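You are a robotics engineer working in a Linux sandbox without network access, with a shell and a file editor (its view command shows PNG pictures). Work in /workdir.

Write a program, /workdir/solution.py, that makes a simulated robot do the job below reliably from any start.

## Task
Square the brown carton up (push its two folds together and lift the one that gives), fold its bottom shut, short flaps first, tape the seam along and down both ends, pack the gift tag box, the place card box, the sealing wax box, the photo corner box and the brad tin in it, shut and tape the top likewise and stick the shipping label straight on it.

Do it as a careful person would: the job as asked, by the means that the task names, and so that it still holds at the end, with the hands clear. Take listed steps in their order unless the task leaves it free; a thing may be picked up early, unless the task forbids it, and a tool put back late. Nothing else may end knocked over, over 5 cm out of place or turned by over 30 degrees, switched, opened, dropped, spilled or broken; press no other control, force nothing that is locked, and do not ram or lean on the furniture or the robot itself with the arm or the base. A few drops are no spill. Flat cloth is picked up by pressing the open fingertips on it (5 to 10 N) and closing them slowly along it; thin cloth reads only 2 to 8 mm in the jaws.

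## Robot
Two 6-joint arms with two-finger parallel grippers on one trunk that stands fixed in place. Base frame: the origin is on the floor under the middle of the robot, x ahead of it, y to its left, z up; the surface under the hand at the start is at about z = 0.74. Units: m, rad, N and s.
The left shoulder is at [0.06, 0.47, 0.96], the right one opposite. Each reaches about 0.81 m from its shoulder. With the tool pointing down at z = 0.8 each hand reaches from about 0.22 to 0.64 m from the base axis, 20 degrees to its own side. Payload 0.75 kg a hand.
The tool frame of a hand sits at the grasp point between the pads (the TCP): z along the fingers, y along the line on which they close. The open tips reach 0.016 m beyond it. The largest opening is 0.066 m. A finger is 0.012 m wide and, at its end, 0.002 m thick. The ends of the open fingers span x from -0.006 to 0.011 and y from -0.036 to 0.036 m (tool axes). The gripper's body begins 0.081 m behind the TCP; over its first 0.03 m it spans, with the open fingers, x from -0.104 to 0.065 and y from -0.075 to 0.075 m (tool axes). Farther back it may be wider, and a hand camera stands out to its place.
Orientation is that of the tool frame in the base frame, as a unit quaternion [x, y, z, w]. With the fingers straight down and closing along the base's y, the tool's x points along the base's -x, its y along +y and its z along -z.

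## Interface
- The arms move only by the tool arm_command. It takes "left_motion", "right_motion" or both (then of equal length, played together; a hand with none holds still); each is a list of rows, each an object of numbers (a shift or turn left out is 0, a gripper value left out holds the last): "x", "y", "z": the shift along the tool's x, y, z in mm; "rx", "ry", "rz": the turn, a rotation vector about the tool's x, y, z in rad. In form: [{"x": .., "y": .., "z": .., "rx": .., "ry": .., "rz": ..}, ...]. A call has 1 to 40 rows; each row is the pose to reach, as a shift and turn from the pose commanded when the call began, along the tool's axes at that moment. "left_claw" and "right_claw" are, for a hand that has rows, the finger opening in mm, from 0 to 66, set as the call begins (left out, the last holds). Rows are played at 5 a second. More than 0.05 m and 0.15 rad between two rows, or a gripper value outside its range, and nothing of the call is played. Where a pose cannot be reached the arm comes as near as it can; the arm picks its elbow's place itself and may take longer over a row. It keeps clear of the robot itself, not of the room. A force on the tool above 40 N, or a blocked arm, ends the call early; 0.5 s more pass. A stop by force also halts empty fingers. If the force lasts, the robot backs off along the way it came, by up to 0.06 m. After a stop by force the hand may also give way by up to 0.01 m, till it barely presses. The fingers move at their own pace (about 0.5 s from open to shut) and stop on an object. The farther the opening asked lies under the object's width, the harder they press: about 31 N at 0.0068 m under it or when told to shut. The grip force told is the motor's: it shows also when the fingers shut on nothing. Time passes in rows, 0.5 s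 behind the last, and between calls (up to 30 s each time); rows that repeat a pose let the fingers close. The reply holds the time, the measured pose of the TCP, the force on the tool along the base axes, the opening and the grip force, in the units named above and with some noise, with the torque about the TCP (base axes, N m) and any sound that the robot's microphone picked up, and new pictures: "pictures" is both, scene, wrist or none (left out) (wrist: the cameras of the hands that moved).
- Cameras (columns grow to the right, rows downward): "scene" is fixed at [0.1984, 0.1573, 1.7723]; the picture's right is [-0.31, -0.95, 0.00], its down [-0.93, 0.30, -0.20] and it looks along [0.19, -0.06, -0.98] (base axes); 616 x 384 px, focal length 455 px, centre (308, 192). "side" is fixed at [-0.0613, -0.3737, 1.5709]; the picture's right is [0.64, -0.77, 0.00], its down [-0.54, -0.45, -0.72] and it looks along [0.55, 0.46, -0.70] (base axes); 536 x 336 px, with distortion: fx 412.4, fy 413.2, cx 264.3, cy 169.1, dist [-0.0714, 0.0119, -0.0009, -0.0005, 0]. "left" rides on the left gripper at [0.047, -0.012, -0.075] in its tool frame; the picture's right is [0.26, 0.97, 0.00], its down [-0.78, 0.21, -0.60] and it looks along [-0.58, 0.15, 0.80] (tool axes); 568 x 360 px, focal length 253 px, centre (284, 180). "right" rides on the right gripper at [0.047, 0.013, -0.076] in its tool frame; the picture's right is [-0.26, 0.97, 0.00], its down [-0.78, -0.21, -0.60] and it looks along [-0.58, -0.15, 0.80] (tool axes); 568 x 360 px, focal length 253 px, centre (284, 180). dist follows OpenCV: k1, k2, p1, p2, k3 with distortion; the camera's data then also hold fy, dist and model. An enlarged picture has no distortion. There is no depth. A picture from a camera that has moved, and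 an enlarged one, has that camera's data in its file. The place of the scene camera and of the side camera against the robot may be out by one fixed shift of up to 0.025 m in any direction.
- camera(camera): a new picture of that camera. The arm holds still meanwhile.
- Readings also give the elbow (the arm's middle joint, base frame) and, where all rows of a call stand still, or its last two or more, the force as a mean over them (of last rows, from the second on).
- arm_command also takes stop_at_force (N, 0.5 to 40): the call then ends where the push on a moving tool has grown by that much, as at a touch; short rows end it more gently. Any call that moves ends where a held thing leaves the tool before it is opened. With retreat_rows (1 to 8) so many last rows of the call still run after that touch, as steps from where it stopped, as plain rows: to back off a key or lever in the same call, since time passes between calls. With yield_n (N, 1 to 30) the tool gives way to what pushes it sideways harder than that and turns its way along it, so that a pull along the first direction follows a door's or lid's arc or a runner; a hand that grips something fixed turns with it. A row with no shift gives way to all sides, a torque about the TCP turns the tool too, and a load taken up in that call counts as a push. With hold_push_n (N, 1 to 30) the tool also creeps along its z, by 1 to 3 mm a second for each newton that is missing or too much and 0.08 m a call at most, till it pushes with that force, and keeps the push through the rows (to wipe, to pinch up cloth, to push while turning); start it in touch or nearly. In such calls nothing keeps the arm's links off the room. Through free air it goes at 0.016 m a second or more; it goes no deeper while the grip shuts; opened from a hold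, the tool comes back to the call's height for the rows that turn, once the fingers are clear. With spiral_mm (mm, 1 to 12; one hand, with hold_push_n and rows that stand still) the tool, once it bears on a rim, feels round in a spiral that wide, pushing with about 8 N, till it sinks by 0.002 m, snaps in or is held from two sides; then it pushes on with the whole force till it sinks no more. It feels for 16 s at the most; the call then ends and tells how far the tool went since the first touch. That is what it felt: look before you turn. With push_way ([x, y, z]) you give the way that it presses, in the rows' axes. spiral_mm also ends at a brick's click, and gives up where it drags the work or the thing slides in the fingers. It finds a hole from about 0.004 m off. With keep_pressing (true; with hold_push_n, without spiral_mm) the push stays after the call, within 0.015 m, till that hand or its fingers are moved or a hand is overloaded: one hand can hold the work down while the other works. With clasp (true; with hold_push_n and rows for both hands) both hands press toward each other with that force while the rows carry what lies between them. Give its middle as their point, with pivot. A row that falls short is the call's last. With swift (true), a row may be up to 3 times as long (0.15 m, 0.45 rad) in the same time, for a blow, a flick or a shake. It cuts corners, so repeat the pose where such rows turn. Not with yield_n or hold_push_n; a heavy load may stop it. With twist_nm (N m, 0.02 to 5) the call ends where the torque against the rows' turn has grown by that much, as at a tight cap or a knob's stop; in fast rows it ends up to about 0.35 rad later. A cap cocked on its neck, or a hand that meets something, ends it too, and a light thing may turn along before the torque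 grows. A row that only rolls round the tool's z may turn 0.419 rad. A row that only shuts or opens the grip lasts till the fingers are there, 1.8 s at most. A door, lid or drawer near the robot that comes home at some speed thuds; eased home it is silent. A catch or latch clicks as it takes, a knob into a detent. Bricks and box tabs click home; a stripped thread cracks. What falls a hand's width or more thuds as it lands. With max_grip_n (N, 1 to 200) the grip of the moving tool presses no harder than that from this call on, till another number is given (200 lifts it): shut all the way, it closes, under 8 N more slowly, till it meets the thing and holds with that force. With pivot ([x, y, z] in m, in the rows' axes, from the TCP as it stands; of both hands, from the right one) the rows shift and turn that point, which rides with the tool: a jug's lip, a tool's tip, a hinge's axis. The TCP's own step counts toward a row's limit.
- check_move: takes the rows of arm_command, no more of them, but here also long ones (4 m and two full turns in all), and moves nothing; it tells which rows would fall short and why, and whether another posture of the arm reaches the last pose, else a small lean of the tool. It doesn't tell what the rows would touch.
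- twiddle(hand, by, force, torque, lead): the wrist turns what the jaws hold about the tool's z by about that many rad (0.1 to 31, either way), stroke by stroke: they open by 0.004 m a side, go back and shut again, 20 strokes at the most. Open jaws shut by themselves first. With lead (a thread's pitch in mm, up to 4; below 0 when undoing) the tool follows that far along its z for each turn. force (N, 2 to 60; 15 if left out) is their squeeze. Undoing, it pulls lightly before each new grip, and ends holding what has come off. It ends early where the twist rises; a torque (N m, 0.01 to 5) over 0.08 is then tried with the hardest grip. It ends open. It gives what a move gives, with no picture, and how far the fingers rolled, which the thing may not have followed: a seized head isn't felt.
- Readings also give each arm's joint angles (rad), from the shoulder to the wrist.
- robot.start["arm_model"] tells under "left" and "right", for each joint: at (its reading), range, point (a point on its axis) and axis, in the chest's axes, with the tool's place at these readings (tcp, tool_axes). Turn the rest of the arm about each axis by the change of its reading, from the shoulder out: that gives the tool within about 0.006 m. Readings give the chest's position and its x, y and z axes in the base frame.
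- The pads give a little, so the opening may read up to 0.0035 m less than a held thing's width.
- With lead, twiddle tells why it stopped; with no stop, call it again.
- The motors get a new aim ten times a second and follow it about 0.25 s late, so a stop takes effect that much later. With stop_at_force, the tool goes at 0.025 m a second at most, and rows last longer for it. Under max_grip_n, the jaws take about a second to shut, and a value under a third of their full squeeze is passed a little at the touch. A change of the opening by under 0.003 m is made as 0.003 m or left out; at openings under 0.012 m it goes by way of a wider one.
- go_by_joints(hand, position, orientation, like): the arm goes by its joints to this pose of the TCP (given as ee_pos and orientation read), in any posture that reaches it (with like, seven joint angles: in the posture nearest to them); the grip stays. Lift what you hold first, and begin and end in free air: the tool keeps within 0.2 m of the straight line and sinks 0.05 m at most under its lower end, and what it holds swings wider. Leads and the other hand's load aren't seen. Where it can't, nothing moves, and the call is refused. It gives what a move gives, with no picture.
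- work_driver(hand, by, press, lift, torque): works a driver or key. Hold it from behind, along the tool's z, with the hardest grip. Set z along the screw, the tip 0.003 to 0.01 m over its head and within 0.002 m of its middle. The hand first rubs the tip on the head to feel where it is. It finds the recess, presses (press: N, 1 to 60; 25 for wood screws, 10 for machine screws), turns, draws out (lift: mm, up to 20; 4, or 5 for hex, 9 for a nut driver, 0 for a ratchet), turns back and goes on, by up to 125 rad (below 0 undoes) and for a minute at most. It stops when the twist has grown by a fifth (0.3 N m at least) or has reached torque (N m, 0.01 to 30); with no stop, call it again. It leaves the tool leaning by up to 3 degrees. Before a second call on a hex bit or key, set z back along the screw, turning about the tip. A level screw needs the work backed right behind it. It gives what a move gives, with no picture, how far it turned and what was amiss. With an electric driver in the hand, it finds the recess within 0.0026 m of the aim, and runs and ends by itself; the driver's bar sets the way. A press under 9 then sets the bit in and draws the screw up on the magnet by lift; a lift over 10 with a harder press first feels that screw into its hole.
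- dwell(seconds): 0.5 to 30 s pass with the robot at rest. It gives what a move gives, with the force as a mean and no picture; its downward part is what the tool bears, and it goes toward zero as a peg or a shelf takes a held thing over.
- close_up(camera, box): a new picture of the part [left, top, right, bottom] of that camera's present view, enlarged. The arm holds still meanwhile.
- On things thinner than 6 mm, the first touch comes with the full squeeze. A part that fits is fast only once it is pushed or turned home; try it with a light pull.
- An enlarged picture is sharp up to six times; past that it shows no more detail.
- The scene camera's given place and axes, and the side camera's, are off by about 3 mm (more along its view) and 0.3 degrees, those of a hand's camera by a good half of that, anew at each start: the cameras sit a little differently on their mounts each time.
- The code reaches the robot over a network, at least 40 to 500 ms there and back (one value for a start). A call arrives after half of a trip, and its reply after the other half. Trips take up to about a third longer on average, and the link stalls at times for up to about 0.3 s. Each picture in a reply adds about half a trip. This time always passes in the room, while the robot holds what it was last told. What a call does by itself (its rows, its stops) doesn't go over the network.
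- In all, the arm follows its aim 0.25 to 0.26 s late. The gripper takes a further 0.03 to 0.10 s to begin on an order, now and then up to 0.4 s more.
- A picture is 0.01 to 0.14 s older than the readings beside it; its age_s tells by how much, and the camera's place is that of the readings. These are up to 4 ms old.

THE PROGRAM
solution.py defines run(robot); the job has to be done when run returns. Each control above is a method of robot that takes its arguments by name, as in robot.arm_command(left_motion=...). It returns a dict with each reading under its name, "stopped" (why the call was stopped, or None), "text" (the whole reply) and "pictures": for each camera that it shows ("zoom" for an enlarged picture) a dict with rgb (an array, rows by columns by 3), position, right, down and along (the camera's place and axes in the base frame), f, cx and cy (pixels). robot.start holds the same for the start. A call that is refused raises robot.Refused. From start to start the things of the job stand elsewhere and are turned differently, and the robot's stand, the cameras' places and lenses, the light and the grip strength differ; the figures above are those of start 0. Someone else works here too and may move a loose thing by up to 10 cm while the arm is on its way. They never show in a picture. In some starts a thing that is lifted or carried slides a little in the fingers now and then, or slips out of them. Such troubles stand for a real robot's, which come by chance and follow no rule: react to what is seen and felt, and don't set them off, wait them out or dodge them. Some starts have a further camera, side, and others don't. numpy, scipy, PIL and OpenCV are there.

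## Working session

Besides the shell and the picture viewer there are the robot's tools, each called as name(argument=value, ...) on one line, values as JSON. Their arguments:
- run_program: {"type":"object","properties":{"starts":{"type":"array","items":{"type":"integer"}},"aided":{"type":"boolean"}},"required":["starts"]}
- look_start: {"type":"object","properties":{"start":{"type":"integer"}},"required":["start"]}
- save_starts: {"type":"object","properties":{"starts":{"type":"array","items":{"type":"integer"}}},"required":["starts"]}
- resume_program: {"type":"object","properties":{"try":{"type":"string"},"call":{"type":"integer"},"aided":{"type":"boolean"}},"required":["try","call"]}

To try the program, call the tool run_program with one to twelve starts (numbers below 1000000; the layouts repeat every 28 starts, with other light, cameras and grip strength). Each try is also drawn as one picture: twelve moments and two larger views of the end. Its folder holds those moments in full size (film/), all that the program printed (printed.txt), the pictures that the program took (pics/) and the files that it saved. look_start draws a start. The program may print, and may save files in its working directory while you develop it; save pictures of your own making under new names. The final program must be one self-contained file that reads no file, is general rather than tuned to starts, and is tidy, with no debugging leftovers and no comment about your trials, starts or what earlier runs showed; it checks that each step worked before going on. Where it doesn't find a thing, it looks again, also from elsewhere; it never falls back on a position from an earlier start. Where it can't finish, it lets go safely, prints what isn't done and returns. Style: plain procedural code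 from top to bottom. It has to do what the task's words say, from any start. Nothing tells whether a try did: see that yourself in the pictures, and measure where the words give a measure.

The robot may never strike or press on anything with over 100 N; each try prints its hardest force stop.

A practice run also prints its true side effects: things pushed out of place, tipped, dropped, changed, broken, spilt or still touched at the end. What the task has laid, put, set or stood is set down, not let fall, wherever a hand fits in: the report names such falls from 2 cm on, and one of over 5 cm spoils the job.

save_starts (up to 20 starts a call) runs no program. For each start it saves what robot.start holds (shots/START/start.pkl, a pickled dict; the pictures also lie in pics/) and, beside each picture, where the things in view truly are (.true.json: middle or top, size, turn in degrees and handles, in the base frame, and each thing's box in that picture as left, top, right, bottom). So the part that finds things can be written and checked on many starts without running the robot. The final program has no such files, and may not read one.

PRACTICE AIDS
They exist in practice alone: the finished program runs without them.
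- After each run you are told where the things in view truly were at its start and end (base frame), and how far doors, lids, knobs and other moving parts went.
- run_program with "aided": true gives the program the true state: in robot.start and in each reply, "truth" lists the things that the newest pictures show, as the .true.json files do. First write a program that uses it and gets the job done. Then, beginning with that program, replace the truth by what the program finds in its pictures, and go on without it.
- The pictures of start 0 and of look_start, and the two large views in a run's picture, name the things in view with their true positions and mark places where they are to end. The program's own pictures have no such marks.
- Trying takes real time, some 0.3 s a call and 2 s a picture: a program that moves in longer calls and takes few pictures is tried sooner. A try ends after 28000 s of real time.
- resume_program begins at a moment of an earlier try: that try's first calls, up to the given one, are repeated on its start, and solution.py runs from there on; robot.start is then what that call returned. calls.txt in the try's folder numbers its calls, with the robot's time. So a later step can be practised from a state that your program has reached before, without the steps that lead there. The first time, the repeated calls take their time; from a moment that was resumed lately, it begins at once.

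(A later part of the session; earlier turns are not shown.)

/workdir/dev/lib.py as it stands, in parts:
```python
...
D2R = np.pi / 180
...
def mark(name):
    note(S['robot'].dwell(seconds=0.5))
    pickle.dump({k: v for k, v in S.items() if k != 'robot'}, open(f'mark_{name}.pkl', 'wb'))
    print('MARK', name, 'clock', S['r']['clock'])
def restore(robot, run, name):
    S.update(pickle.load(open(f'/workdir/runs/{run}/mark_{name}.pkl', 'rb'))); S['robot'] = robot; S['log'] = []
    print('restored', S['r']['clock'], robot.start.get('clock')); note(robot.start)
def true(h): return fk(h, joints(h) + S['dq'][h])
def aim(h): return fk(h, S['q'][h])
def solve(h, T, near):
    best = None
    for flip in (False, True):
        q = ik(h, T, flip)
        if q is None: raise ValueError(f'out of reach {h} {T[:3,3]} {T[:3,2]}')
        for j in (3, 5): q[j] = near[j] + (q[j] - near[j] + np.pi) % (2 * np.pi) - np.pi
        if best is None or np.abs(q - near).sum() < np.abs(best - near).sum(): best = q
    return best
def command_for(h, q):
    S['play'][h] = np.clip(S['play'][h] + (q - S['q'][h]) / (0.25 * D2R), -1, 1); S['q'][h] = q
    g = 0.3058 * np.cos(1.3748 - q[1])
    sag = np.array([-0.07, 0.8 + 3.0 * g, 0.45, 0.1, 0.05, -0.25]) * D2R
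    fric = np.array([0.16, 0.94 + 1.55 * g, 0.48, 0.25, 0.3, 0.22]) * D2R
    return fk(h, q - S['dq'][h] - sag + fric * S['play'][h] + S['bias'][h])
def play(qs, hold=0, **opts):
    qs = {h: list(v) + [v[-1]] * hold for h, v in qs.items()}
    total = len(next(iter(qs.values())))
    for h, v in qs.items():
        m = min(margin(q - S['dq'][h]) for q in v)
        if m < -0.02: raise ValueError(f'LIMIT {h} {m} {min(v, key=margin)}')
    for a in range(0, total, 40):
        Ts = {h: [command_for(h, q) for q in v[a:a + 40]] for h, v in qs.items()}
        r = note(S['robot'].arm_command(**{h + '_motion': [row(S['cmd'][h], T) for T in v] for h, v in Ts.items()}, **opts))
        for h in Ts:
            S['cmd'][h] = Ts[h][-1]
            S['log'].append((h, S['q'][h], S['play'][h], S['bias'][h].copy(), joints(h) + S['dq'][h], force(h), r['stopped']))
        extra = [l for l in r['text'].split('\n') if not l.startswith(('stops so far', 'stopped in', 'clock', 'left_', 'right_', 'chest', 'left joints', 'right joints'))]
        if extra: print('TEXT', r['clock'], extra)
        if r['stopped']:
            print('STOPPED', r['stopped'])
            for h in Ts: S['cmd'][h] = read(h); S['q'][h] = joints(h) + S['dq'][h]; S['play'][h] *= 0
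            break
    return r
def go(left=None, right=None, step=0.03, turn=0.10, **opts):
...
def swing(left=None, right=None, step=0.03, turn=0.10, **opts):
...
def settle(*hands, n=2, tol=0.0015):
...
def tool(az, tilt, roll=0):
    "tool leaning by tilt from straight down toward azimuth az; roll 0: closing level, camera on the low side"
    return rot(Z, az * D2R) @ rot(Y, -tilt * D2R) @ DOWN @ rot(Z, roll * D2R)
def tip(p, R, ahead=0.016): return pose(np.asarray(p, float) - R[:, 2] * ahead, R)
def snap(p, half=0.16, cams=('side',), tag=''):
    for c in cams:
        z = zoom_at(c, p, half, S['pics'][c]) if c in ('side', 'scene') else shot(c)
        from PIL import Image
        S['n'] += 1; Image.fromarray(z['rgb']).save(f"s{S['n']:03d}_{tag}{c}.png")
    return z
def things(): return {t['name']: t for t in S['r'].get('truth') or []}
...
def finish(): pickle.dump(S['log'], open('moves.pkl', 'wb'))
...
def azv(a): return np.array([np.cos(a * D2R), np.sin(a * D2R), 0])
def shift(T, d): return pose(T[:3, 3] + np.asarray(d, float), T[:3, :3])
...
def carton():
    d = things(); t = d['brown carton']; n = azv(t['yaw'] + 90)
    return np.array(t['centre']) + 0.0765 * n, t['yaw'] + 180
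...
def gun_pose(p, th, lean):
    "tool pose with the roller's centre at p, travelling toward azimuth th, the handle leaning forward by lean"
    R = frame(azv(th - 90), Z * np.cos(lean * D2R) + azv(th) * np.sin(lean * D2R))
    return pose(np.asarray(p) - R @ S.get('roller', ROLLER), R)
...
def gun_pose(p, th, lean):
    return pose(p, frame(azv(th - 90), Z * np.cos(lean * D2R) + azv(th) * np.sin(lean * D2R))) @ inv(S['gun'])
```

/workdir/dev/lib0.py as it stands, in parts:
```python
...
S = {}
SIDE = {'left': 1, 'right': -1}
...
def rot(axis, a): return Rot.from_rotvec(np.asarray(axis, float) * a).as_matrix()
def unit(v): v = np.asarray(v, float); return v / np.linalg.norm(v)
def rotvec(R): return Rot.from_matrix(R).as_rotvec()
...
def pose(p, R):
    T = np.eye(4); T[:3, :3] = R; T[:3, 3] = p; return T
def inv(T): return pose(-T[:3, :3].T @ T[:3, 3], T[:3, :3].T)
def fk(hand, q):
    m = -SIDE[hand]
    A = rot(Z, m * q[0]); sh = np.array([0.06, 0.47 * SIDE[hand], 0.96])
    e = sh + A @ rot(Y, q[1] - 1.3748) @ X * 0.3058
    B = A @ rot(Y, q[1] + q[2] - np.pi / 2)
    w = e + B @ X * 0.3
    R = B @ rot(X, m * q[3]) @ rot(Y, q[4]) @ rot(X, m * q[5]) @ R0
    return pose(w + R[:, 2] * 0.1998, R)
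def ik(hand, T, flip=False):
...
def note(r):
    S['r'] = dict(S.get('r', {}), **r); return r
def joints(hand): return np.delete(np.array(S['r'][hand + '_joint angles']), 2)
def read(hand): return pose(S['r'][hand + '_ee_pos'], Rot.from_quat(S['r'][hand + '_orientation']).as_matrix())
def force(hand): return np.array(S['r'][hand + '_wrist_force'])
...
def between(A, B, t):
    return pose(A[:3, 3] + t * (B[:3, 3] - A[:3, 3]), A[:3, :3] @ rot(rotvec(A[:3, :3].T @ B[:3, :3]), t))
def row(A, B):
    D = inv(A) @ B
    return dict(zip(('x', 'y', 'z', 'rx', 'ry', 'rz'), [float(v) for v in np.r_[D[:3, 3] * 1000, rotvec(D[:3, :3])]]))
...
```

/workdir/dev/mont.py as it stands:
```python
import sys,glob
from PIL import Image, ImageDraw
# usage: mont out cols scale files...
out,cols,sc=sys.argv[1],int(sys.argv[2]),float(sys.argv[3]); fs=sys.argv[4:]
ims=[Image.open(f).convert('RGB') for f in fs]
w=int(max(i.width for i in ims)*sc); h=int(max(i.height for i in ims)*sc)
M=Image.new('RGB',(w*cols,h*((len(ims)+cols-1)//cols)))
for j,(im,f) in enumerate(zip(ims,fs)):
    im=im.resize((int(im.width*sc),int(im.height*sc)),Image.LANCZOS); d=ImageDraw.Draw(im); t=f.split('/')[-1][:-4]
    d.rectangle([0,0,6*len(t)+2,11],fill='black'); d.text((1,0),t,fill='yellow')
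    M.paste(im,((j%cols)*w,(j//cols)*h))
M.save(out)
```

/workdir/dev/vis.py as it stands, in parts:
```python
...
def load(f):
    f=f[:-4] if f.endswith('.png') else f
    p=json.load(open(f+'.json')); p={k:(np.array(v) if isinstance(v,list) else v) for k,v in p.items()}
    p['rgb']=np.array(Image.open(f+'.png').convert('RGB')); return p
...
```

resume_program(try="039_start5", call=106, aided=true)

```text
start 5: the program ran to its end; ended at 254 s after 31 calls; force stops 0; side effects: order carton back bottom is still touched; order carton front bottom is still touched; order tape gun is still touched; picture: runs/041_start5/film.png
truly, at the start (base frame, m): brown carton middle [0.43, 0.09, 0.742], turned -90.0 degrees; gift tag box middle [0.52, 0.39, 0.759], turned -93.0 degrees; brown carton inside top [0.388, 0.09, 0.818], turned -90.0 degrees; place card box middle [0.52, 0.3, 0.76], turned -87.0 degrees; sealing wax box middle [0.385, 0.39, 0.757], turned -87.0 degrees; photo corner box middle [0.41, 0.3, 0.758], turned -93.0 degrees; brad tin middle [0.33, 0.3, 0.756], turned -90.0 degrees; shipping label middle [0.414, -0.425, 0.815], turned -90.0 degrees; brown carton back bottom flap middle [0.344, -0.06, 0.751], turned to 0.0 degrees (shut 90.0, open 0.0); brown carton back wall middle [0.43, -0.06, 0.751], turned to 178.0 degrees (shut 90.0, open 0.0); order tray middle [0.435, 0.345, 0.745], turned -90.0 degrees; brown carton front bottom flap middle [0.344, 0.09, 0.742], turned to 0.0 degrees (shut 90.0, open 0.0); brown carton back top flap middle [0.517, -0.06, 0.751], turned to 0.0 degrees (shut 90.0, open 0.0); brown carton left bottom flap middle [0.348, 0.125, 0.748], turned to 0.0 degrees (shut 90.0, open 0.0); brown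 carton left wall middle [0.43, 0.125, 0.748], turned to 2.0 degrees (shut 90.0, open 0.0); blue tape gun middle [0.446, -0.265, 0.769], turned 0.0 degrees
truly, at the end (base frame, m): brown carton middle [0.349, 0.02, 0.864], turned -54.0 degrees; gift tag box middle [0.52, 0.39, 0.759], turned -93.0 degrees; brown carton inside top [0.411, 0.065, 0.906], turned -54.0 degrees; place card box middle [0.52, 0.3, 0.76], turned -87.0 degrees; sealing wax box middle [0.385, 0.39, 0.757], turned -87.0 degrees; photo corner box middle [0.41, 0.3, 0.758], turned -93.0 degrees; brad tin middle [0.33, 0.3, 0.756], turned -90.0 degrees; shipping label middle [0.414, -0.425, 0.815], turned -90.0 degrees; brown carton left bottom flap middle [0.368, 0.122, 0.904], turned to 95.6 degrees (shut 90.0, open 0.0); brown carton back bottom flap middle [0.445, 0.084, 0.912], turned to 90.2 degrees (shut 90.0, open 0.0); brown carton front bottom flap middle [0.38, 0.042, 0.912], turned to 90.5 degrees (shut 90.0, open 0.0); blue tape gun middle [0.592, -0.182, 0.893], turned 124.0 degrees; brown carton left wall middle [0.347, 0.154, 0.864], turned to 88.1 degrees (shut 90.0, open 0.0); brown carton back wall middle [0.476, 0.106, 0.864], turned to 91.9 degrees (shut 90.0, open 0.0); brown carton right bottom flap middle [0.457, 0.004, 0.905], turned to 94.0 degrees (shut 90.0, open 0.0); brown carton left top flap middle [0.347, 0.154, 0.781], turned to -0.0 degrees (shut 90.0, open 0.0)
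truly, parts that move: brown carton back bottom flap turns from 90 (shut) to 0 (open) degrees: 0 at the start, 0 to 90.2 on the way, 90.2 at the end; brown carton back wall turns from 90 (shut) to 0 (open) degrees: 178 at the start, 91.9 to 178 on the way, 91.9 at the end; brown carton front bottom flap turns from 90 (shut) to 0 (open) degrees: 0 at the start, 0 to 90.5 on the way, 90.5 at the end; brown carton back top flap turns from 90 (shut) to 0 (open) degrees: 0 at the start, 0 to 0 on the way, 0 at the end; brown carton left bottom flap turns from 90 (shut) to 0 (open) degrees: 0 at the start, 0 to 95.7 on the way, 95.6 at the end; brown carton left wall turns from 90 (shut) to 0 (open) degrees: 2 at the start, 2 to 88.1 on the way, 88.1 at the end; brown carton left top flap turns from 90 (shut) to 0 (open) degrees: -0 at the start, -0 to -0 on the way, -0 at the end; brown carton right bottom flap turns from 90 (shut) to 0 (open) degrees: 94.1 at the start, 94 to 94.1 on the way, 94 at the end
restored 194.2 194.2
(array([-167.,  -29.,   99.]), np.float64(31.7), np.float64(16.9))
[0.4109 0.065  0.916 ] 126.0
MARK held clock 218.4
touch (array([-156.,  -33.,  112.]), np.float64(36.8), np.float64(22.4)) roller [-117.   19.  -53.] [16.4  5.4 -6.5] (array([0.4109, 0.065 , 0.864 ]), 126.0)
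up (array([-156.,  -33.,  111.]), np.float64(36.7), np.float64(23.9)) roller [-114.   17.  -19.] [  3.9   0.2 -11.7] (array([0.4109, 0.065 , 0.864 ]), 126.0)
off (array([-156.,  -34.,  113.]), np.float64(37.1), np.float64(24.0)) roller [-146.   19.   -9.] [-13.5  -4.3  -5.2] (array([0.4109, 0.065 , 0.864 ]), 126.0)
touch (array([-156.,  -35.,  111.]), np.float64(36.8), np.float64(25.6)) roller [-115.   18.  -57.] [18.   1.1 -8.6] (array([0.4109, 0.065 , 0.864 ]), 126.0)
up (array([-156.,  -36.,  113.]), np.float64(37.1), np.float64(28.5)) roller [-111.   19.  -21.] [  3.4  -1.7 -13. ] (array([0.4109, 0.065 , 0.864 ]), 126.0)
off (array([-155.,  -35.,  113.]), np.float64(37.3), np.float64(27.5)) roller [-147.   18.  -14.] [-14.7  -3.3  -4.5] (array([0.4109, 0.065 , 0.864 ]), 126.0)
touch (array([-158.,  -36.,  107.]), np.float64(35.5), np.float64(28.8)) roller [-121.   15.  -50.] [ 17.4  -1.6 -12.5] (array([0.4109, 0.065 , 0.864 ]), 126.0)
up (array([-158.,  -37.,  106.]), np.float64(35.0), np.float64(29.1)) roller [-120.   12.  -24.] [ 11.5  -2.2 -13.1] (array([0.4109, 0.065 , 0.864 ]), 126.0)
off (array([-159.,  -36.,  106.]), np.float64(35.1), np.float64(29.3)) roller [-149.    8.  -13.] [-13.5  -1.5  -0.7] (array([0.4109, 0.065 , 0.864 ]), 126.0)
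```

```bash
cd /workdir; python3 dev/mont.py tmp/m.png 3 0.7 $(ls runs/041_start5/s0*.png | tail -9)
```

```text
(no output)
```

View /workdir/tmp/m.png

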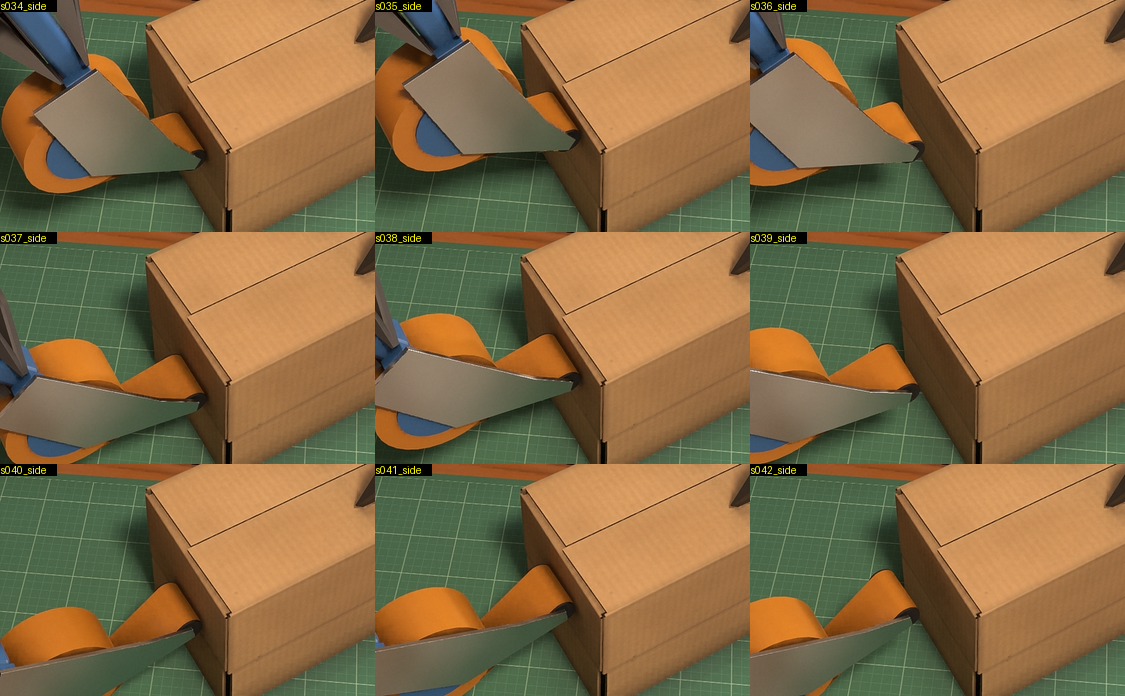

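```bash
cd /workdir; cat >> dev/lib.py <<'E'
def gun_in_hand():
    t = things()['blue tape gun']; T = inv(true('right'))
    c, h = [T[:3, :3] @ np.array(p) + T[:3, 3] for p in (t['centre'], t['handles'][0])]
    v = unit(h - c); psi = np.arcsin(v[1]) + np.arctan2(17, 94); pitch = np.arctan2(-v[2], v[0])
    if S.get('flip'): psi = -np.arcsin(v[1]) + np.arctan2(17, 94); pitch = np.arctan2(-v[2], -v[0])
    R = (rot(Z, np.pi) if S.get('flip') else np.eye(3)) @ rot(Y, pitch) @ rot(Z, psi)
    S['gun'] = pose(h - R @ [0.235, 0.033, 0], R)
    return np.round(S['gun'][:3, 3] * 1000), round(float(np.degrees(pitch)), 1), round(float(np.degrees(psi)), 1)
E
cat > solution.py <<'E'
import sys; sys.path.insert(0, '/workdir/dev')
from lib import *
def run(robot):
    restore(robot, '039_start5', 'gun')
    snap([0.5, -0.1, 1.0], 0.25); print(gun_in_hand())
    c, th = carton(); c[2] = 0.914; a = azv(th); print(c, th); cam = c - 0.06 * a
    hold = lambda s, z: tip(c + s * a + z * Z, tool(th + 180, 45, 0))
    G = lambda s, z, lean: gun_pose(c + s * a + z * Z, th, lean)
    swing(left=hold(0.08, 0.09), left_claw=66); go(left=hold(0.08, 0.04)); go(left=hold(0.08, -0.022), step=0.01)
    swing(right=ik('right', G(-0.13, 0.07, 0)))
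    def look(tag):
        snap(cam, 0.1); old = S['gun']; print(tag, gun_in_hand(), 'roller', np.round([((true('right') @ S['gun'])[:3, 3] - c) @ v * 1000 for v in (a, azv(th - 90), Z)]), force('right'), carton()); S['gun'] = old
        for n, t in things().items():
            if 'tape' in n and n != 'blue tape gun': print(n, t)
    go(right=G(-0.09, 0.04, 0)); settle('right', n=3); look('above')
    mark('above')
    go(right=G(-0.09, -0.012, 0), step=0.005); look('press')
    go(right=G(-0.06, -0.012, 0), step=0.005); look('roll')
    go(right=G(-0.03, -0.012, 0), step=0.005); look('roll')
    go(right=G(-0.03, 0.04, 0), step=0.005); look('lift')
    go(right=G(-0.03, 0.08, 0), step=0.005); look('lift')
    finish()
E
```

```text
(no output)
```

resume_program(try="039_start5", call=106, aided=true)

```text
start 5: the program ran to its end; ended at 226 s after 21 calls; force stops 0; side effects: order carton back bottom is still touched; order carton front bottom is still touched; order tape gun is still touched; picture: runs/042_start5/film.png
truly, at the start (base frame, m): brown carton middle [0.43, 0.09, 0.742], turned -90.0 degrees; gift tag box middle [0.52, 0.39, 0.759], turned -93.0 degrees; brown carton inside top [0.388, 0.09, 0.818], turned -90.0 degrees; place card box middle [0.52, 0.3, 0.76], turned -87.0 degrees; sealing wax box middle [0.385, 0.39, 0.757], turned -87.0 degrees; photo corner box middle [0.41, 0.3, 0.758], turned -93.0 degrees; brad tin middle [0.33, 0.3, 0.756], turned -90.0 degrees; shipping label middle [0.414, -0.425, 0.815], turned -90.0 degrees; brown carton back bottom flap middle [0.344, -0.06, 0.751], turned to 0.0 degrees (shut 90.0, open 0.0); brown carton back wall middle [0.43, -0.06, 0.751], turned to 178.0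 degrees (shut 90.0, open 0.0); order tray middle [0.435, 0.345, 0.745], turned -90.0 degrees; brown carton front bottom flap middle [0.344, 0.09, 0.742], turned to 0.0 degrees (shut 90.0, open 0.0); brown carton back top flap middle [0.517, -0.06, 0.751], turned to 0.0 degrees (shut 90.0, open 0.0); brown carton left bottom flap middle [0.348, 0.125, 0.748], turned to 0.0 degrees (shut 90.0, open 0.0); brown carton left wall middle [0.43, 0.125, 0.748], turned to 2.0 degrees (shut 90.0, open 0.0); blue tape gun middle [0.446, -0.265, 0.769], turned 0.0 degrees
truly, at the end (base frame, m): brown carton middle [0.349, 0.021, 0.864], turned -54.0 degrees; gift tag box middle [0.52, 0.39, 0.759], turned -93.0 degrees; brown carton inside top [0.411, 0.066, 0.906], turned -54.0 degrees; place card box middle [0.52, 0.3, 0.76], turned -87.0 degrees; sealing wax box middle [0.385, 0.39, 0.757], turned -87.0 degrees; photo corner box middle [0.41, 0.3, 0.758], turned -93.0 degrees; brad tin middle [0.33, 0.3, 0.756], turned -90.0 degrees; shipping label middle [0.414, -0.425, 0.815], turned -90.0 degrees; brown carton left bottom flap middle [0.369, 0.123, 0.904], turned to 95.6 degrees (shut 90.0, open 0.0); brown carton left wall middle [0.347, 0.154, 0.864], turned to 87.9 degrees (shut 90.0, open 0.0); blue tape gun middle [0.453, 0.0, 1.146], turned -172.0 degrees; brown carton back bottom flap middle [0.446, 0.084, 0.912], turned to 90.4 degrees (shut 90.0, open 0.0); brown carton front bottom flap middle [0.38, 0.043, 0.912], turned to 90.5 degrees (shut 90.0, open 0.0); brown carton back wall middle [0.477, 0.107, 0.864], turned to 92.1 degrees (shut 90.0, open 0.0); brown carton left top flap middle [0.347, 0.154, 0.781], turned to -0.0 degrees (shut 90.0, open 0.0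); brown carton right bottom flap middle [0.457, 0.005, 0.905], turned to 94.1 degrees (shut 90.0, open 0.0)
truly, parts that move: brown carton back bottom flap turns from 90 (shut) to 0 (open) degrees: 0 at the start, 0 to 90.5 on the way, 90.4 at the end; brown carton back wall turns from 90 (shut) to 0 (open) degrees: 178 at the start, 92.1 to 178 on the way, 92.1 at the end; brown carton front bottom flap turns from 90 (shut) to 0 (open) degrees: 0 at the start, 0 to 90.5 on the way, 90.5 at the end; brown carton back top flap turns from 90 (shut) to 0 (open) degrees: 0 at the start, 0 to 0 on the way, 0 at the end; brown carton left bottom flap turns from 90 (shut) to 0 (open) degrees: 0 at the start, 0 to 95.7 on the way, 95.6 at the end; brown carton left wall turns from 90 (shut) to 0 (open) degrees: 2 at the start, 2 to 87.9 on the way, 87.9 at the end; brown carton left top flap turns from 90 (shut) to 0 (open) degrees: -0 at the start, -0 to -0 on the way, -0 at the end; brown carton right bottom flap turns from 90 (shut) to 0 (open) degrees: 94.1 at the start, 94.1 to 94.1 on the way, 94.1 at the end
restored 194.2 194.2
(array([-167.,  -29.,   99.]), 31.7, 0.0)
[0.4109 0.065  0.914 ] 126.0
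above (array([-167.,  -29.,   91.]), 29.5, 0.4) roller [-90.  -6.  47.] [ 2.7  2.5 -8.3] (array([0.4109, 0.066 , 0.864 ]), 126.0)
MARK above clock 211.0
TEXT 213.9 ['heard: rip']
press (array([-169.,  -32.,   89.]), 28.7, 0.7) roller [-89.  -1.  11.] [9.1 9.5 9.6] (array([0.4109, 0.066 , 0.864 ]), 126.0)
TEXT 216.4 ['heard: rip']
roll (array([-169.,  -32.,   87.]), 28.1, 0.7) roller [-58.  -6.  11.] [ -7.1 -12.6  -2.9] (array([0.4109, 0.066 , 0.864 ]), 126.0)
TEXT 219.1 ['heard: rip']
roll (array([-168.,  -33.,   88.]), 28.4, 1.2) roller [-26.  -4.  11.] [ -5.8 -13.3  -4.6] (array([0.4109, 0.066 , 0.864 ]), 126.0)
lift (array([-168.,  -33.,   87.]), 28.3, 1.2) roller [-23. -10.  52.] [-10.2 -15.8 -11.8] (array([0.4109, 0.066 , 0.864 ]), 126.0)
lift (array([-169.,  -31.,   88.]), 28.4, 0.9) roller [-25. -12.  92.] [-12.  -16.7 -15. ] (array([0.4109, 0.066 , 0.864 ]), 126.0)
```

```bash
cd /workdir; python3 dev/mont.py tmp/m.png 3 0.7 $(ls runs/042_start5/s0*.png | tail -6)
```

```text
(no output)
```

View /workdir/tmp/m.png

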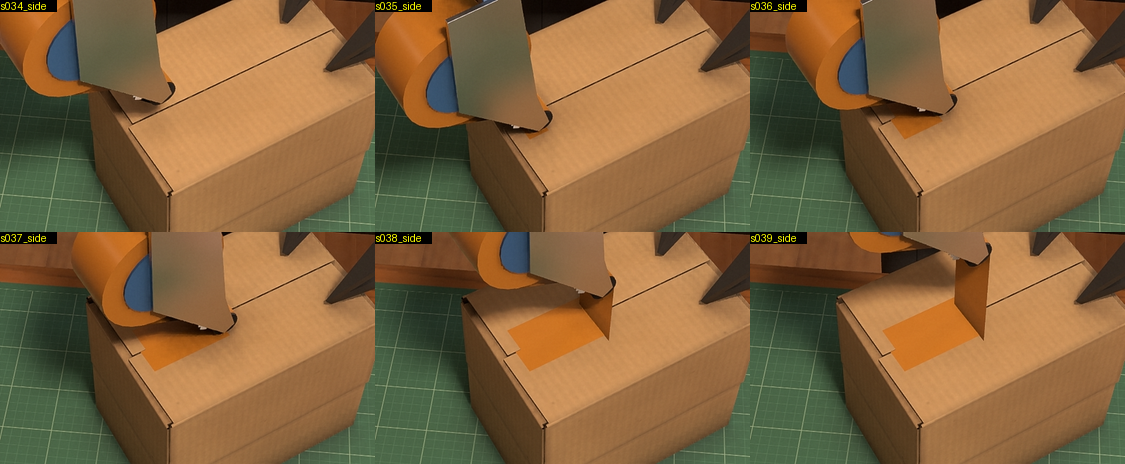

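```bash
cd /workdir; N=$(grep dwell runs/042_start5/calls.txt | tail -1 | cut -d' ' -f1); echo $N
cat > solution.py <<'E'
import sys; sys.path.insert(0, '/workdir/dev')
from lib import *
def run(robot):
    restore(robot, '042_start5', 'above')
    c, th = carton(); c[2] = 0.912; c = c - 0.05 * azv(th); cam = c
    th = 176; a = azv(th); gun_in_hand()
    G = lambda s, z, lean: gun_pose(c + s * a + z * Z, th, lean)
    go(right=shift(aim('right'), Z * 0.03)); swing(right=ik('right', G(-0.02, 0.06, 0)))
    def look(tag, pic=True):
        snap(cam + 0.05 * a, 0.13, ('side', 'scene') if pic else ('side',)); old = S['gun']; print(tag, gun_in_hand(), 'roller', np.round([((true('right') @ S['gun'])[:3, 3] - c) @ v * 1000 for v in (a, azv(th - 90), Z)]), force('right')); S['gun'] = old
    go(right=G(-0.02, 0.025, 0), step=0.01); settle('right', n=3); look('above', 0)
    for i in range(9):
        go(right=G(-0.02 + 0.003 * i, 0.016 - 0.003 * i, 0), step=0.005); look(16 - 3 * i, 0)
    go(right=G(0.09, 0.0, 0), step=0.005); look('edge')
    go(right=G(0.15, 0.012, 0), step=0.005); look('out')
    for b in (20, 40, 55, 70, 80):
        go(right=G(0.1 + 0.06 * np.cos(b * D2R), 0.012 - 0.06 * np.sin(b * D2R), 0), step=0.005); look(b)
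    go(right=G(0.18, 0.0, 0), step=0.01); look('away')
    finish()
E
```

```text
117
```

resume_program(try="042_start5", call=117, aided=true)

```text
start 5: the program ran to its end; ended at 269 s after 47 calls; force stops 1, the hardest at 40 N; side effects: order carton back bottom is still touched; order carton front bottom is still touched; order tape gun is still touched; picture: runs/043_start5/film.png
truly, at the start (base frame, m): brown carton middle [0.43, 0.09, 0.742], turned -90.0 degrees; gift tag box middle [0.52, 0.39, 0.759], turned -93.0 degrees; brown carton inside top [0.388, 0.09, 0.818], turned -90.0 degrees; place card box middle [0.52, 0.3, 0.76], turned -87.0 degrees; sealing wax box middle [0.385, 0.39, 0.757], turned -87.0 degrees; photo corner box middle [0.41, 0.3, 0.758], turned -93.0 degrees; brad tin middle [0.33, 0.3, 0.756], turned -90.0 degrees; shipping label middle [0.414, -0.425, 0.815], turned -90.0 degrees; brown carton back bottom flap middle [0.344, -0.06, 0.751], turned to 0.0 degrees (shut 90.0, open 0.0); brown carton back wall middle [0.43, -0.06, 0.751], turned to 178.0 degrees (shut 90.0, open 0.0); order tray middle [0.435, 0.345, 0.745], turned -90.0 degrees; brown carton front bottom flap middle [0.344, 0.09, 0.742], turned to 0.0 degrees (shut 90.0, open 0.0); brown carton back top flap middle [0.517, -0.06, 0.751], turned to 0.0 degrees (shut 90.0, open 0.0); brown carton left bottom flap middle [0.348, 0.125, 0.748], turned to 0.0 degrees (shut 90.0, open 0.0); brown carton left wall middle [0.43, 0.125, 0.748], turned to 2.0 degrees (shut 90.0, open 0.0); blue tape gun middle [0.446, -0.265, 0.769], turned 0.0 degrees
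truly, at the end (base frame, m): brown carton middle [0.35, 0.021, 0.864], turned -54.0 degrees; gift tag box middle [0.52, 0.39, 0.759], turned -93.0 degrees; brown carton inside top [0.412, 0.067, 0.906], turned -54.0 degrees; place card box middle [0.52, 0.3, 0.76], turned -87.0 degrees; sealing wax box middle [0.385, 0.39, 0.757], turned -87.0 degrees; photo corner box middle [0.41, 0.3, 0.758], turned -93.0 degrees; brad tin middle [0.33, 0.3, 0.756], turned -90.0 degrees; shipping label middle [0.414, -0.425, 0.815], turned -90.0 degrees; brown carton left bottom flap middle [0.369, 0.123, 0.904], turned to 95.6 degrees (shut 90.0, open 0.0); blue tape gun middle [0.308, 0.032, 1.06], turned 95.0 degrees; brown carton left wall middle [0.348, 0.155, 0.864], turned to 87.9 degrees (shut 90.0, open 0.0); brown carton back bottom flap middle [0.447, 0.085, 0.918], turned to 81.2 degrees (shut 90.0, open 0.0); brown carton front bottom flap middle [0.381, 0.044, 0.916], turned to 84.3 degrees (shut 90.0, open 0.0); brown carton back wall middle [0.477, 0.107, 0.864], turned to 92.1 degrees (shut 90.0, open 0.0); brown carton right bottom flap middle [0.458, 0.005, 0.905], turned to 94.2 degrees (shut 90.0, open 0.0); brown carton left top flap middle [0.348, 0.155, 0.782], turned to -0.0 degrees (shut 90.0, open 0.0)
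truly, parts that move: brown carton back bottom flap turns from 90 (shut) to 0 (open) degrees: 0 at the start, 0 to 90.4 on the way, 81.2 at the end; brown carton back wall turns from 90 (shut) to 0 (open) degrees: 178 at the start, 92.1 to 178 on the way, 92.1 at the end; brown carton front bottom flap turns from 90 (shut) to 0 (open) degrees: 0 at the start, 0 to 90.5 on the way, 84.3 at the end; brown carton back top flap turns from 90 (shut) to 0 (open) degrees: 0 at the start, 0 to 0 on the way, 0 at the end; brown carton left bottom flap turns from 90 (shut) to 0 (open) degrees: 0 at the start, 0 to 95.7 on the way, 95.6 at the end; brown carton left wall turns from 90 (shut) to 0 (open) degrees: 2 at the start, 2 to 87.9 on the way, 87.9 at the end; brown carton left top flap turns from 90 (shut) to 0 (open) degrees: -0 at the start, -0 to -0 on the way, -0 at the end; brown carton right bottom flap turns from 90 (shut) to 0 (open) degrees: 94.1 at the start, 94.1 to 94.3 on the way, 94.2 at the end
restored 211.0 211.0
STOPPED stopped in row 3 (right hand): the force on the tool passed its limit at 40 N (the readings are from after the stop); the commanded pose is now the measured one
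above (array([-168.,  -31.,   90.]), 31.1, 1.4) roller [-21.  -4.  14.] [-18.  -13.2  -8.6]
16 (array([-168.,  -32.,   92.]), 31.5, 1.8) roller [-20.   1.  23.] [24.5 17.6  4. ]
13 (array([-169.,  -32.,   92.]), 31.3, 1.6) roller [-18.   3.  20.] [24.  17.2  3.7]
10 (array([-167.,  -32.,   92.]), 31.3, 1.5) roller [-15.   3.  20.] [22.8 16.5  3. ]
7 (array([-167.,  -33.,   92.]), 31.5, 2.1) roller [-11.   4.  21.] [22.1 15.3  5. ]
4 (array([-168.,  -32.,   92.]), 31.3, 1.9) roller [-8.  4. 19.] [20.8 15.2  4.5]
1 (array([-167.,  -34.,   93.]), 31.7, 2.0) roller [-4.  6. 18.] [20.3 14.   4.4]
-2 (array([-168.,  -32.,   92.]), 31.4, 1.7) roller [-3.  5. 18.] [18.3 13.5  4.7]
-5 (array([-168.,  -32.,   92.]), 31.2, 1.9) roller [-1.  6. 18.] [17.9 12.2  5. ]
-8 (array([-166.,  -31.,   93.]), 31.6, 1.3) roller [ 1.  8. 17.] [18.3 11.4  5.6]
edge (array([-168.,  -32.,   92.]), 31.0, 1.9) roller [90.  4. 14.] [13.1 11.1  2.1]
out (array([-166.,  -32.,   92.]), 31.2, 1.9) roller [150.   1.  18.] [11.8 13.3 -1.1]
20 (array([-166.,  -31.,   93.]), 31.4, 1.5) roller [156.   3.  -1.] [11.3 12.8 -1.6]
40 (array([-166.,  -33.,   92.]), 31.2, 2.2) roller [149.   6. -10.] [ 1.3 -0.8  3.2]
55 (array([-166.,  -36.,   92.]), 31.0, 3.0) roller [146.   9. -10.] [-10.9  -8.8   1.9]
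70 (array([-165.,  -49.,   86.]), 29.6, 6.8) roller [145.   8.  -8.] [-9.4 -8.   2.9]
80 (array([-164.,  -56.,   85.]), 29.8, 9.1) roller [145.   9.  -7.] [-9.7 -7.6  3.5]
away (array([-166.,  -34.,   96.]), 32.2, 2.4) roller [183.   6.   7.] [10.4 12.4 -2.4]
```

```bash
cd /workdir; python3 dev/mont.py tmp/m.png 4 0.55 $(ls runs/043_start5/s0*side.png | tail -8)
```

```text
(no output)
```

View /workdir/tmp/m.png

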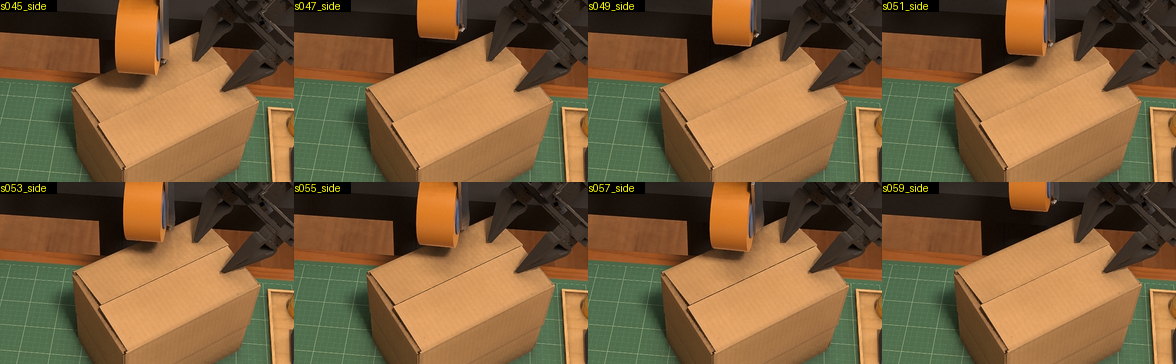

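```bash
cd /workdir; cat > solution.py <<'E'
import sys; sys.path.insert(0, '/workdir/dev')
from lib import *
def run(robot):
    restore(robot, '039_start5', 'gun')
    rng = np.random.default_rng(0); out = []
    def log():
        for h in SIDE: out.append((h, solve(h, S['cmd'][h], joints(h)), joints(h), force(h), np.array(S['r'][h + '_ft_torque']), S['play'][h].copy(), S['q'][h] - S['dq'][h]))
    q0 = {h: S['q'][h].copy() for h in SIDE}
    for k in range(8):
        base = {'left': np.array([0.1, -0.3, 1.6, 0, 1.0, 0]) + rng.uniform(-1, 1, 6) * [0.3, 0.5, 0.3, 0.8, 0.4, 1], 'right': q0['right'] + np.array([-0.2, -0.3, 0, 0, -0.1, 0.3]) + rng.uniform(-1, 1, 6) * [0.15, 0.3, 0.15, 0.3, 0.15, 0.2]}
        for i in range(2):
            s = rng.choice([-1, 1], 6)
            for sg in (1, -1):
                swing(**{h: q + 0.05 * sg * s for h, q in base.items()}); swing(**base, hold=2); log()
    pickle.dump(out, open('stiff.pkl', 'wb'))
E
cat > tmp/t6.py <<'E'
import sys; sys.path.insert(0,'/workdir/dev')
from lib import *
def jac(h,q):
    T=fk(h,q); J=np.zeros((6,6))
    for j in range(6):
        U=fk(h,q+1e-5*np.eye(6)[j]); J[:3,j]=(U-T)[:3,3]/1e-5; J[3:,j]=rotvec(U[:3,:3]@T[:3,:3].T)/1e-5
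    return J
D=pickle.load(open(sys.argv[1],'rb'))
for h in SIDE:
    d=[x for x in D if x[0]==h]
    tau=np.array([-jac(h,x[2]).T@np.r_[x[3],x[4]] for x in d]); e=np.array([x[1]-x[2] for x in d])
    dt=tau[0::2]-tau[1::2]; de=e[0::2]-e[1::2]
    K=(dt*de).sum(0)/(de*de).sum(0)
    print(h,'K',K.round(1),'fric Nm',np.abs(dt).mean(0).round(2)/2,'fric deg',np.degrees(np.abs(de).mean(0)).round(2)/2,'res',(dt-K*de).std(0).round(2))
    mt=(tau[0::2]+tau[1::2])/2; me=(e[0::2]+e[1::2])/2
    print(' mean tau',mt.mean(0).round(2),mt.std(0).round(2)); print(' mean err deg',np.degrees(me).mean(0).round(2),np.degrees(me).std(0).round(2))
    F=np.array([np.r_[x[3],x[4]] for x in d]); print(' mean wrench',F.mean(0).round(2))
    for a,b,x in list(zip(mt,me,d[::2]))[::2]: print('  ',x[2].round(2),a.round(2),np.degrees(b).round(2))
E
```

```text
(no output)
```

resume_program(try="039_start5", call=106, aided=true)

```text
start 5: the program crashed; ended at 202 s after 4 calls; force stops 0; side effects: order tape gun is still touched; picture: runs/044_start5/film.png
truly, at the start (base frame, m): brown carton middle [0.43, 0.09, 0.742], turned -90.0 degrees; gift tag box middle [0.52, 0.39, 0.759], turned -93.0 degrees; brown carton inside top [0.388, 0.09, 0.818], turned -90.0 degrees; place card box middle [0.52, 0.3, 0.76], turned -87.0 degrees; sealing wax box middle [0.385, 0.39, 0.757], turned -87.0 degrees; photo corner box middle [0.41, 0.3, 0.758], turned -93.0 degrees; brad tin middle [0.33, 0.3, 0.756], turned -90.0 degrees; shipping label middle [0.414, -0.425, 0.815], turned -90.0 degrees; brown carton back bottom flap middle [0.344, -0.06, 0.751], turned to 0.0 degrees (shut 90.0, open 0.0); brown carton back wall middle [0.43, -0.06, 0.751], turned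 to 178.0 degrees (shut 90.0, open 0.0); order tray middle [0.435, 0.345, 0.745], turned -90.0 degrees; brown carton front bottom flap middle [0.344, 0.09, 0.742], turned to 0.0 degrees (shut 90.0, open 0.0); brown carton back top flap middle [0.517, -0.06, 0.751], turned to 0.0 degrees (shut 90.0, open 0.0); brown carton left bottom flap middle [0.348, 0.125, 0.748], turned to 0.0 degrees (shut 90.0, open 0.0); brown carton left wall middle [0.43, 0.125, 0.748], turned to 2.0 degrees (shut 90.0, open 0.0); blue tape gun middle [0.446, -0.265, 0.769], turned 0.0 degrees
truly, at the end (base frame, m): brown carton middle [0.349, 0.02, 0.864], turned -54.0 degrees; gift tag box middle [0.52, 0.39, 0.759], turned -93.0 degrees; brown carton inside top [0.411, 0.066, 0.906], turned -54.0 degrees; place card box middle [0.52, 0.3, 0.76], turned -87.0 degrees; sealing wax box middle [0.385, 0.39, 0.757], turned -87.0 degrees; photo corner box middle [0.41, 0.3, 0.758], turned -93.0 degrees; brad tin middle [0.33, 0.3, 0.756], turned -90.0 degrees; shipping label middle [0.414, -0.425, 0.815], turned -90.0 degrees; blue tape gun middle [0.571, -0.311, 1.212], turned 46.0 degrees
truly, parts that move: brown carton back bottom flap turns from 90 (shut) to 0 (open) degrees: 0 at the start, 0 to 44.1 on the way, 44.1 at the end; brown carton back wall turns from 90 (shut) to 0 (open) degrees: 178 at the start, 92.1 to 178 on the way, 92.1 at the end; brown carton front bottom flap turns from 90 (shut) to 0 (open) degrees: 0 at the start, 0 to 47 on the way, 47 at the end; brown carton back top flap turns from 90 (shut) to 0 (open) degrees: 0 at the start, 0 to 0 on the way, 0 at the end; brown carton left bottom flap turns from 90 (shut) to 0 (open) degrees: 0 at the start, 0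 to 95.7 on the way, 95.7 at the end; brown carton left wall turns from 90 (shut) to 0 (open) degrees: 2 at the start, 2 to 87.9 on the way, 87.9 at the end; brown carton left top flap turns from 90 (shut) to 0 (open) degrees: -0 at the start, -0 to -0 on the way, -0 at the end; brown carton right bottom flap turns from 90 (shut) to 0 (open) degrees: 94.1 at the start, 94.1 to 94.1 on the way, 94.1 at the end
restored 194.2 194.2
Traceback (most recent call last):
  File "solution.py", line 14, in run
    swing(**{h: q + 0.05 * sg * s for h, q in base.items()}); swing(**base, hold=2); log()
                                                              ~~~~~^^^^^^^^^^^^^^^^
  File "/workdir/dev/lib.py", line 88, in swing
    return play({h: v[1:] for h, v in qs.items()}, **opts)
  File "/workdir/dev/lib.py", line 47, in play
    r = note(S['robot'].arm_command(**{h + '_motion': [row(S['cmd'][h], T) for T in v] for h, v in Ts.items()}, **opts))
             ~~~~~~~~~~~~~~~~~~~~~~^^^^^^^^^^^^^^^^^^^^^^^^^^^^^^^^^^^^^^^^^^^^^^^^^^^^^^^^^^^^^^^^^^^^^^^^^^^^^^^^^^^^
Refused: row 1 steps farther than a row can; nothing moved
```

```bash
cd /workdir; python3 tmp/t6.py runs/044_start5/stiff.pkl
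```

```text
Traceback (most recent call last):
  File "/workdir/tmp/t6.py", line 8, in <module>
    D=pickle.load(open(sys.argv[1],'rb'))
                  ~~~~^^^^^^^^^^^^^^^^^^
FileNotFoundError: [Errno 2] No such file or directory: 'runs/044_start5/stiff.pkl'
```

```bash
cd /workdir; python3 - <<'E'
s=open('dev/lib.py').read()
a=s.index("    for a in range(0, total, 40):\n        Ts = {h: [command_for"); b=s.index("def go(")
s=s[:a]+'''    rows = {h: [S['cmd'][h]] for h in qs}
    for i in range(total):
        new = {h: command_for(h, v[i]) for h, v in qs.items()}
        Ds = [inv(rows[h][-1]) @ new[h] for h in qs]
        k = int(max(max(np.linalg.norm(D[:3, 3]) / 0.048, np.linalg.norm(rotvec(D[:3, :3])) / 0.145) for D in Ds)) + 1
        for h in qs: last = rows[h][-1]; rows[h] += [between(last, new[h], (j + 1) / k) for j in range(k)]
    for a in range(1, len(rows[h]), 40):
        Ts = {h: v[a:a + 40] for h, v in rows.items()}
        r = note(S['robot'].arm_command(**{h + '_motion': [row(S['cmd'][h], T) for T in v] for h, v in Ts.items()}, **opts))
        for h in Ts: S['cmd'][h] = Ts[h][-1]
        extra = [l for l in r['text'].split('\\n') if not l.startswith(('stops so far', 'stopped in', 'clock', 'left_', 'right_', 'chest', 'left joints', 'right joints'))]
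        if extra: print('TEXT', r['clock'], extra)
        if r['stopped']:
            print('STOPPED', r['stopped'])
            for h in Ts: S['q'][h] = joints(h) + S['dq'][h]; S['play'][h] *= 0; S['cmd'][h] = command_for(h, S['q'][h])
            break
    return r
'''+s[b:]
open('dev/lib.py','w').write(s)
E
```

```text
(no output)
```

resume_program(try="039_start5", call=106, aided=true)

```text
start 5: the program ran to its end; ended at 314 s after 64 calls; force stops 0; side effects: order tape gun is still touched; picture: runs/045_start5/film.png
truly, at the start (base frame, m): brown carton middle [0.43, 0.09, 0.742], turned -90.0 degrees; gift tag box middle [0.52, 0.39, 0.759], turned -93.0 degrees; brown carton inside top [0.388, 0.09, 0.818], turned -90.0 degrees; place card box middle [0.52, 0.3, 0.76], turned -87.0 degrees; sealing wax box middle [0.385, 0.39, 0.757], turned -87.0 degrees; photo corner box middle [0.41, 0.3, 0.758], turned -93.0 degrees; brad tin middle [0.33, 0.3, 0.756], turned -90.0 degrees; shipping label middle [0.414, -0.425, 0.815], turned -90.0 degrees; brown carton back bottom flap middle [0.344, -0.06, 0.751], turned to 0.0 degrees (shut 90.0, open 0.0); brown carton back wall middle [0.43, -0.06, 0.751], turned to 178.0 degrees (shut 90.0, open 0.0); order tray middle [0.435, 0.345, 0.745], turned -90.0 degrees; brown carton front bottom flap middle [0.344, 0.09, 0.742], turned to 0.0 degrees (shut 90.0, open 0.0); brown carton back top flap middle [0.517, -0.06, 0.751], turned to 0.0 degrees (shut 90.0, open 0.0); brown carton left bottom flap middle [0.348, 0.125, 0.748], turned to 0.0 degrees (shut 90.0, open 0.0); brown carton left wall middle [0.43, 0.125, 0.748], turned to 2.0 degrees (shut 90.0, open 0.0);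 blue tape gun middle [0.446, -0.265, 0.769], turned 0.0 degrees
truly, at the end (base frame, m): brown carton middle [0.349, 0.02, 0.864], turned -54.0 degrees; gift tag box middle [0.52, 0.39, 0.759], turned -93.0 degrees; brown carton inside top [0.411, 0.066, 0.906], turned -54.0 degrees; place card box middle [0.52, 0.3, 0.76], turned -87.0 degrees; sealing wax box middle [0.385, 0.39, 0.757], turned -87.0 degrees; photo corner box middle [0.41, 0.3, 0.758], turned -93.0 degrees; brad tin middle [0.33, 0.3, 0.756], turned -90.0 degrees; shipping label middle [0.414, -0.425, 0.815], turned -90.0 degrees; blue tape gun middle [0.523, -0.296, 1.229], turned 84.0 degrees
truly, parts that move: brown carton back bottom flap turns from 90 (shut) to 0 (open) degrees: 0 at the start, 0 to 44.1 on the way, 44.1 at the end; brown carton back wall turns from 90 (shut) to 0 (open) degrees: 178 at the start, 92.1 to 178 on the way, 92.1 at the end; brown carton front bottom flap turns from 90 (shut) to 0 (open) degrees: 0 at the start, 0 to 47 on the way, 47 at the end; brown carton back top flap turns from 90 (shut) to 0 (open) degrees: 0 at the start, 0 to 0 on the way, 0 at the end; brown carton left bottom flap turns from 90 (shut) to 0 (open) degrees: 0 at the start, 0 to 95.7 on the way, 95.7 at the end; brown carton left wall turns from 90 (shut) to 0 (open) degrees: 2 at the start, 2 to 87.9 on the way, 87.9 at the end; brown carton left top flap turns from 90 (shut) to 0 (open) degrees: -0 at the start, -0 to -0 on the way, -0 at the end; brown carton right bottom flap turns from 90 (shut) to 0 (open) degrees: 94.1 at the start, 94.1 to 94.1 on the way, 94.1 at the end
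restored 194.2 194.2
```

```bash
cd /workdir; python3 tmp/t6.py runs/045_start5/stiff.pkl
```

```text
left K [ 16.   82.5 333.4  37.6   1.7   3.8] fric Nm [0.405 1.515 2.48  0.36  1.155 0.025] fric deg [0.225 0.695 0.36  0.26  0.145 0.285] res [0.95 2.65 2.74 0.66 2.83 0.05]
 mean tau [-0.02 -0.41 -0.13 -0.06  0.07  0.  ] [0.2  0.28 0.5  0.09 0.25 0.01]
 mean err deg [ 2.21  0.1  -0.43 -2.98  0.25  1.42] [1.67 0.53 0.27 1.88 0.8  1.11]
 mean wrench [ 0.88 -0.25 -0.48  0.01  0.02 -0.01]
   [ 0.11 -0.56  1.32 -0.7   1.18  0.76] [-0.33 -0.48  0.1  -0.11  0.32  0.  ] [ 4.28  0.65 -0.34 -4.63  1.32  1.74]
   [-0.07 -0.4   1.33 -0.55  1.08  0.24] [-0.07 -0.62 -0.66 -0.15 -0.23  0.  ] [ 2.83  0.19 -0.46 -3.6   0.68  1.33]
   [ 0.09  0.07  1.86 -0.22  1.01 -0.4 ] [-0.09 -0.13  0.52 -0.    0.4  -0.02] [ 0.43 -0.27 -0.29 -1.51  0.29  0.72]
   [-0.09 -0.66  1.57  0.58  0.77 -1.  ] [-0.29  0.26  0.62 -0.18  0.17  0.01] [ 5.2   0.46 -0.56 -7.   -1.55  4.26]
   [ 0.06  0.14  1.6  -0.11  1.05  0.95] [ 0.08 -0.54 -0.27  0.03  0.01 -0.  ] [ 0.59 -0.41 -0.2  -1.45  0.09  0.86]
   [0.35 0.15 1.31 0.58 1.34 0.88] [ 0.44 -0.18  0.57 -0.    0.47  0.  ] [ 0.57 -0.31  0.11 -0.8  -0.32  0.36]
   [-0.19 -0.07  1.67 -0.74  1.11 -1.  ] [ 0.19 -0.92 -1.07 -0.27 -0.17  0.  ] [ 1.05 -0.76 -0.28 -1.71  0.9   0.7 ]
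   [ 0.28 -0.61  1.38 -0.28  1.02  0.05] [ 0.14 -0.79 -0.98  0.01 -0.45 -0.01] [ 2.72  0.86 -0.64 -3.12  0.53  1.29]
right K [ 54.1 156.  265.5   5.1 107.5   1.6] fric Nm [0.525 2.92  2.035 0.21  0.94  0.065] fric deg [0.12  1.065 0.395 0.265 0.2   0.275] res [1.12 0.97 2.02 0.47 1.73 0.14]
 mean tau [ 0.13 -2.8  -2.36  0.19 -1.01  0.01] [0.24 0.34 0.28 0.08 0.12 0.06]
 mean err deg [ 0.1  -1.55 -0.6  -0.2  -0.22  0.19] [0.15 0.22 0.17 0.27 0.16 0.32]
 mean wrench [ 1.38  0.17 -4.93 -0.04  0.08 -0.01]
   [ 0.2  -0.06  1.96 -0.21 -0.52 -2.54] [ 0.12 -3.36 -2.69  0.13 -1.21  0.04] [ 0.08 -2.01 -0.45 -0.33 -0.38  0.33]
   [ 0.2  -0.28  2.1  -0.2  -0.57 -2.28] [-0.05 -2.82 -2.52  0.18 -1.16  0.05] [ 0.29 -1.42 -0.61  0.18 -0.38  0.05]
   [ 0.19 -0.3   1.92 -0.26 -0.7  -2.28] [ 0.22 -2.65 -2.62  0.18 -1.05  0.04] [ 0.19 -1.62 -0.28 -0.21 -0.24  0.23]
   [ 0.13 -0.39  1.84 -0.43 -0.69 -2.27] [-0.42 -2.21 -2.24  0.41 -0.73 -0.01] [ 0.19 -1.21 -0.84 -0.32  0.13  0.35]
   [ 0.3  -0.24  2.04 -0.48 -0.62 -2.22] [ 0.25 -2.1  -1.47  0.14 -0.97  0.03] [ 0.12 -1.41 -0.63 -0.16 -0.29  0.23]
   [ 0.06  0.08  2.07 -0.29 -0.62 -2.44] [ 0.55 -3.18 -2.26  0.13 -1.13  0.1 ] [-0.08 -1.8  -0.39 -0.25 -0.39  0.13]
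   [ 0.24 -0.2   2.08 -0.75 -0.53 -2.49] [ 0.11 -3.03 -2.53  0.2  -0.92 -0.12] [ 0.16 -1.63 -0.47 -0.07 -0.08 -0.38]
   [ 0.26 -0.18  1.89 -0.53 -0.52 -2.29] [ 0.37 -2.63 -2.31  0.2  -0.98  0.02] [ 0.02 -1.42 -0.71 -0.38 -0.22  0.42]
```

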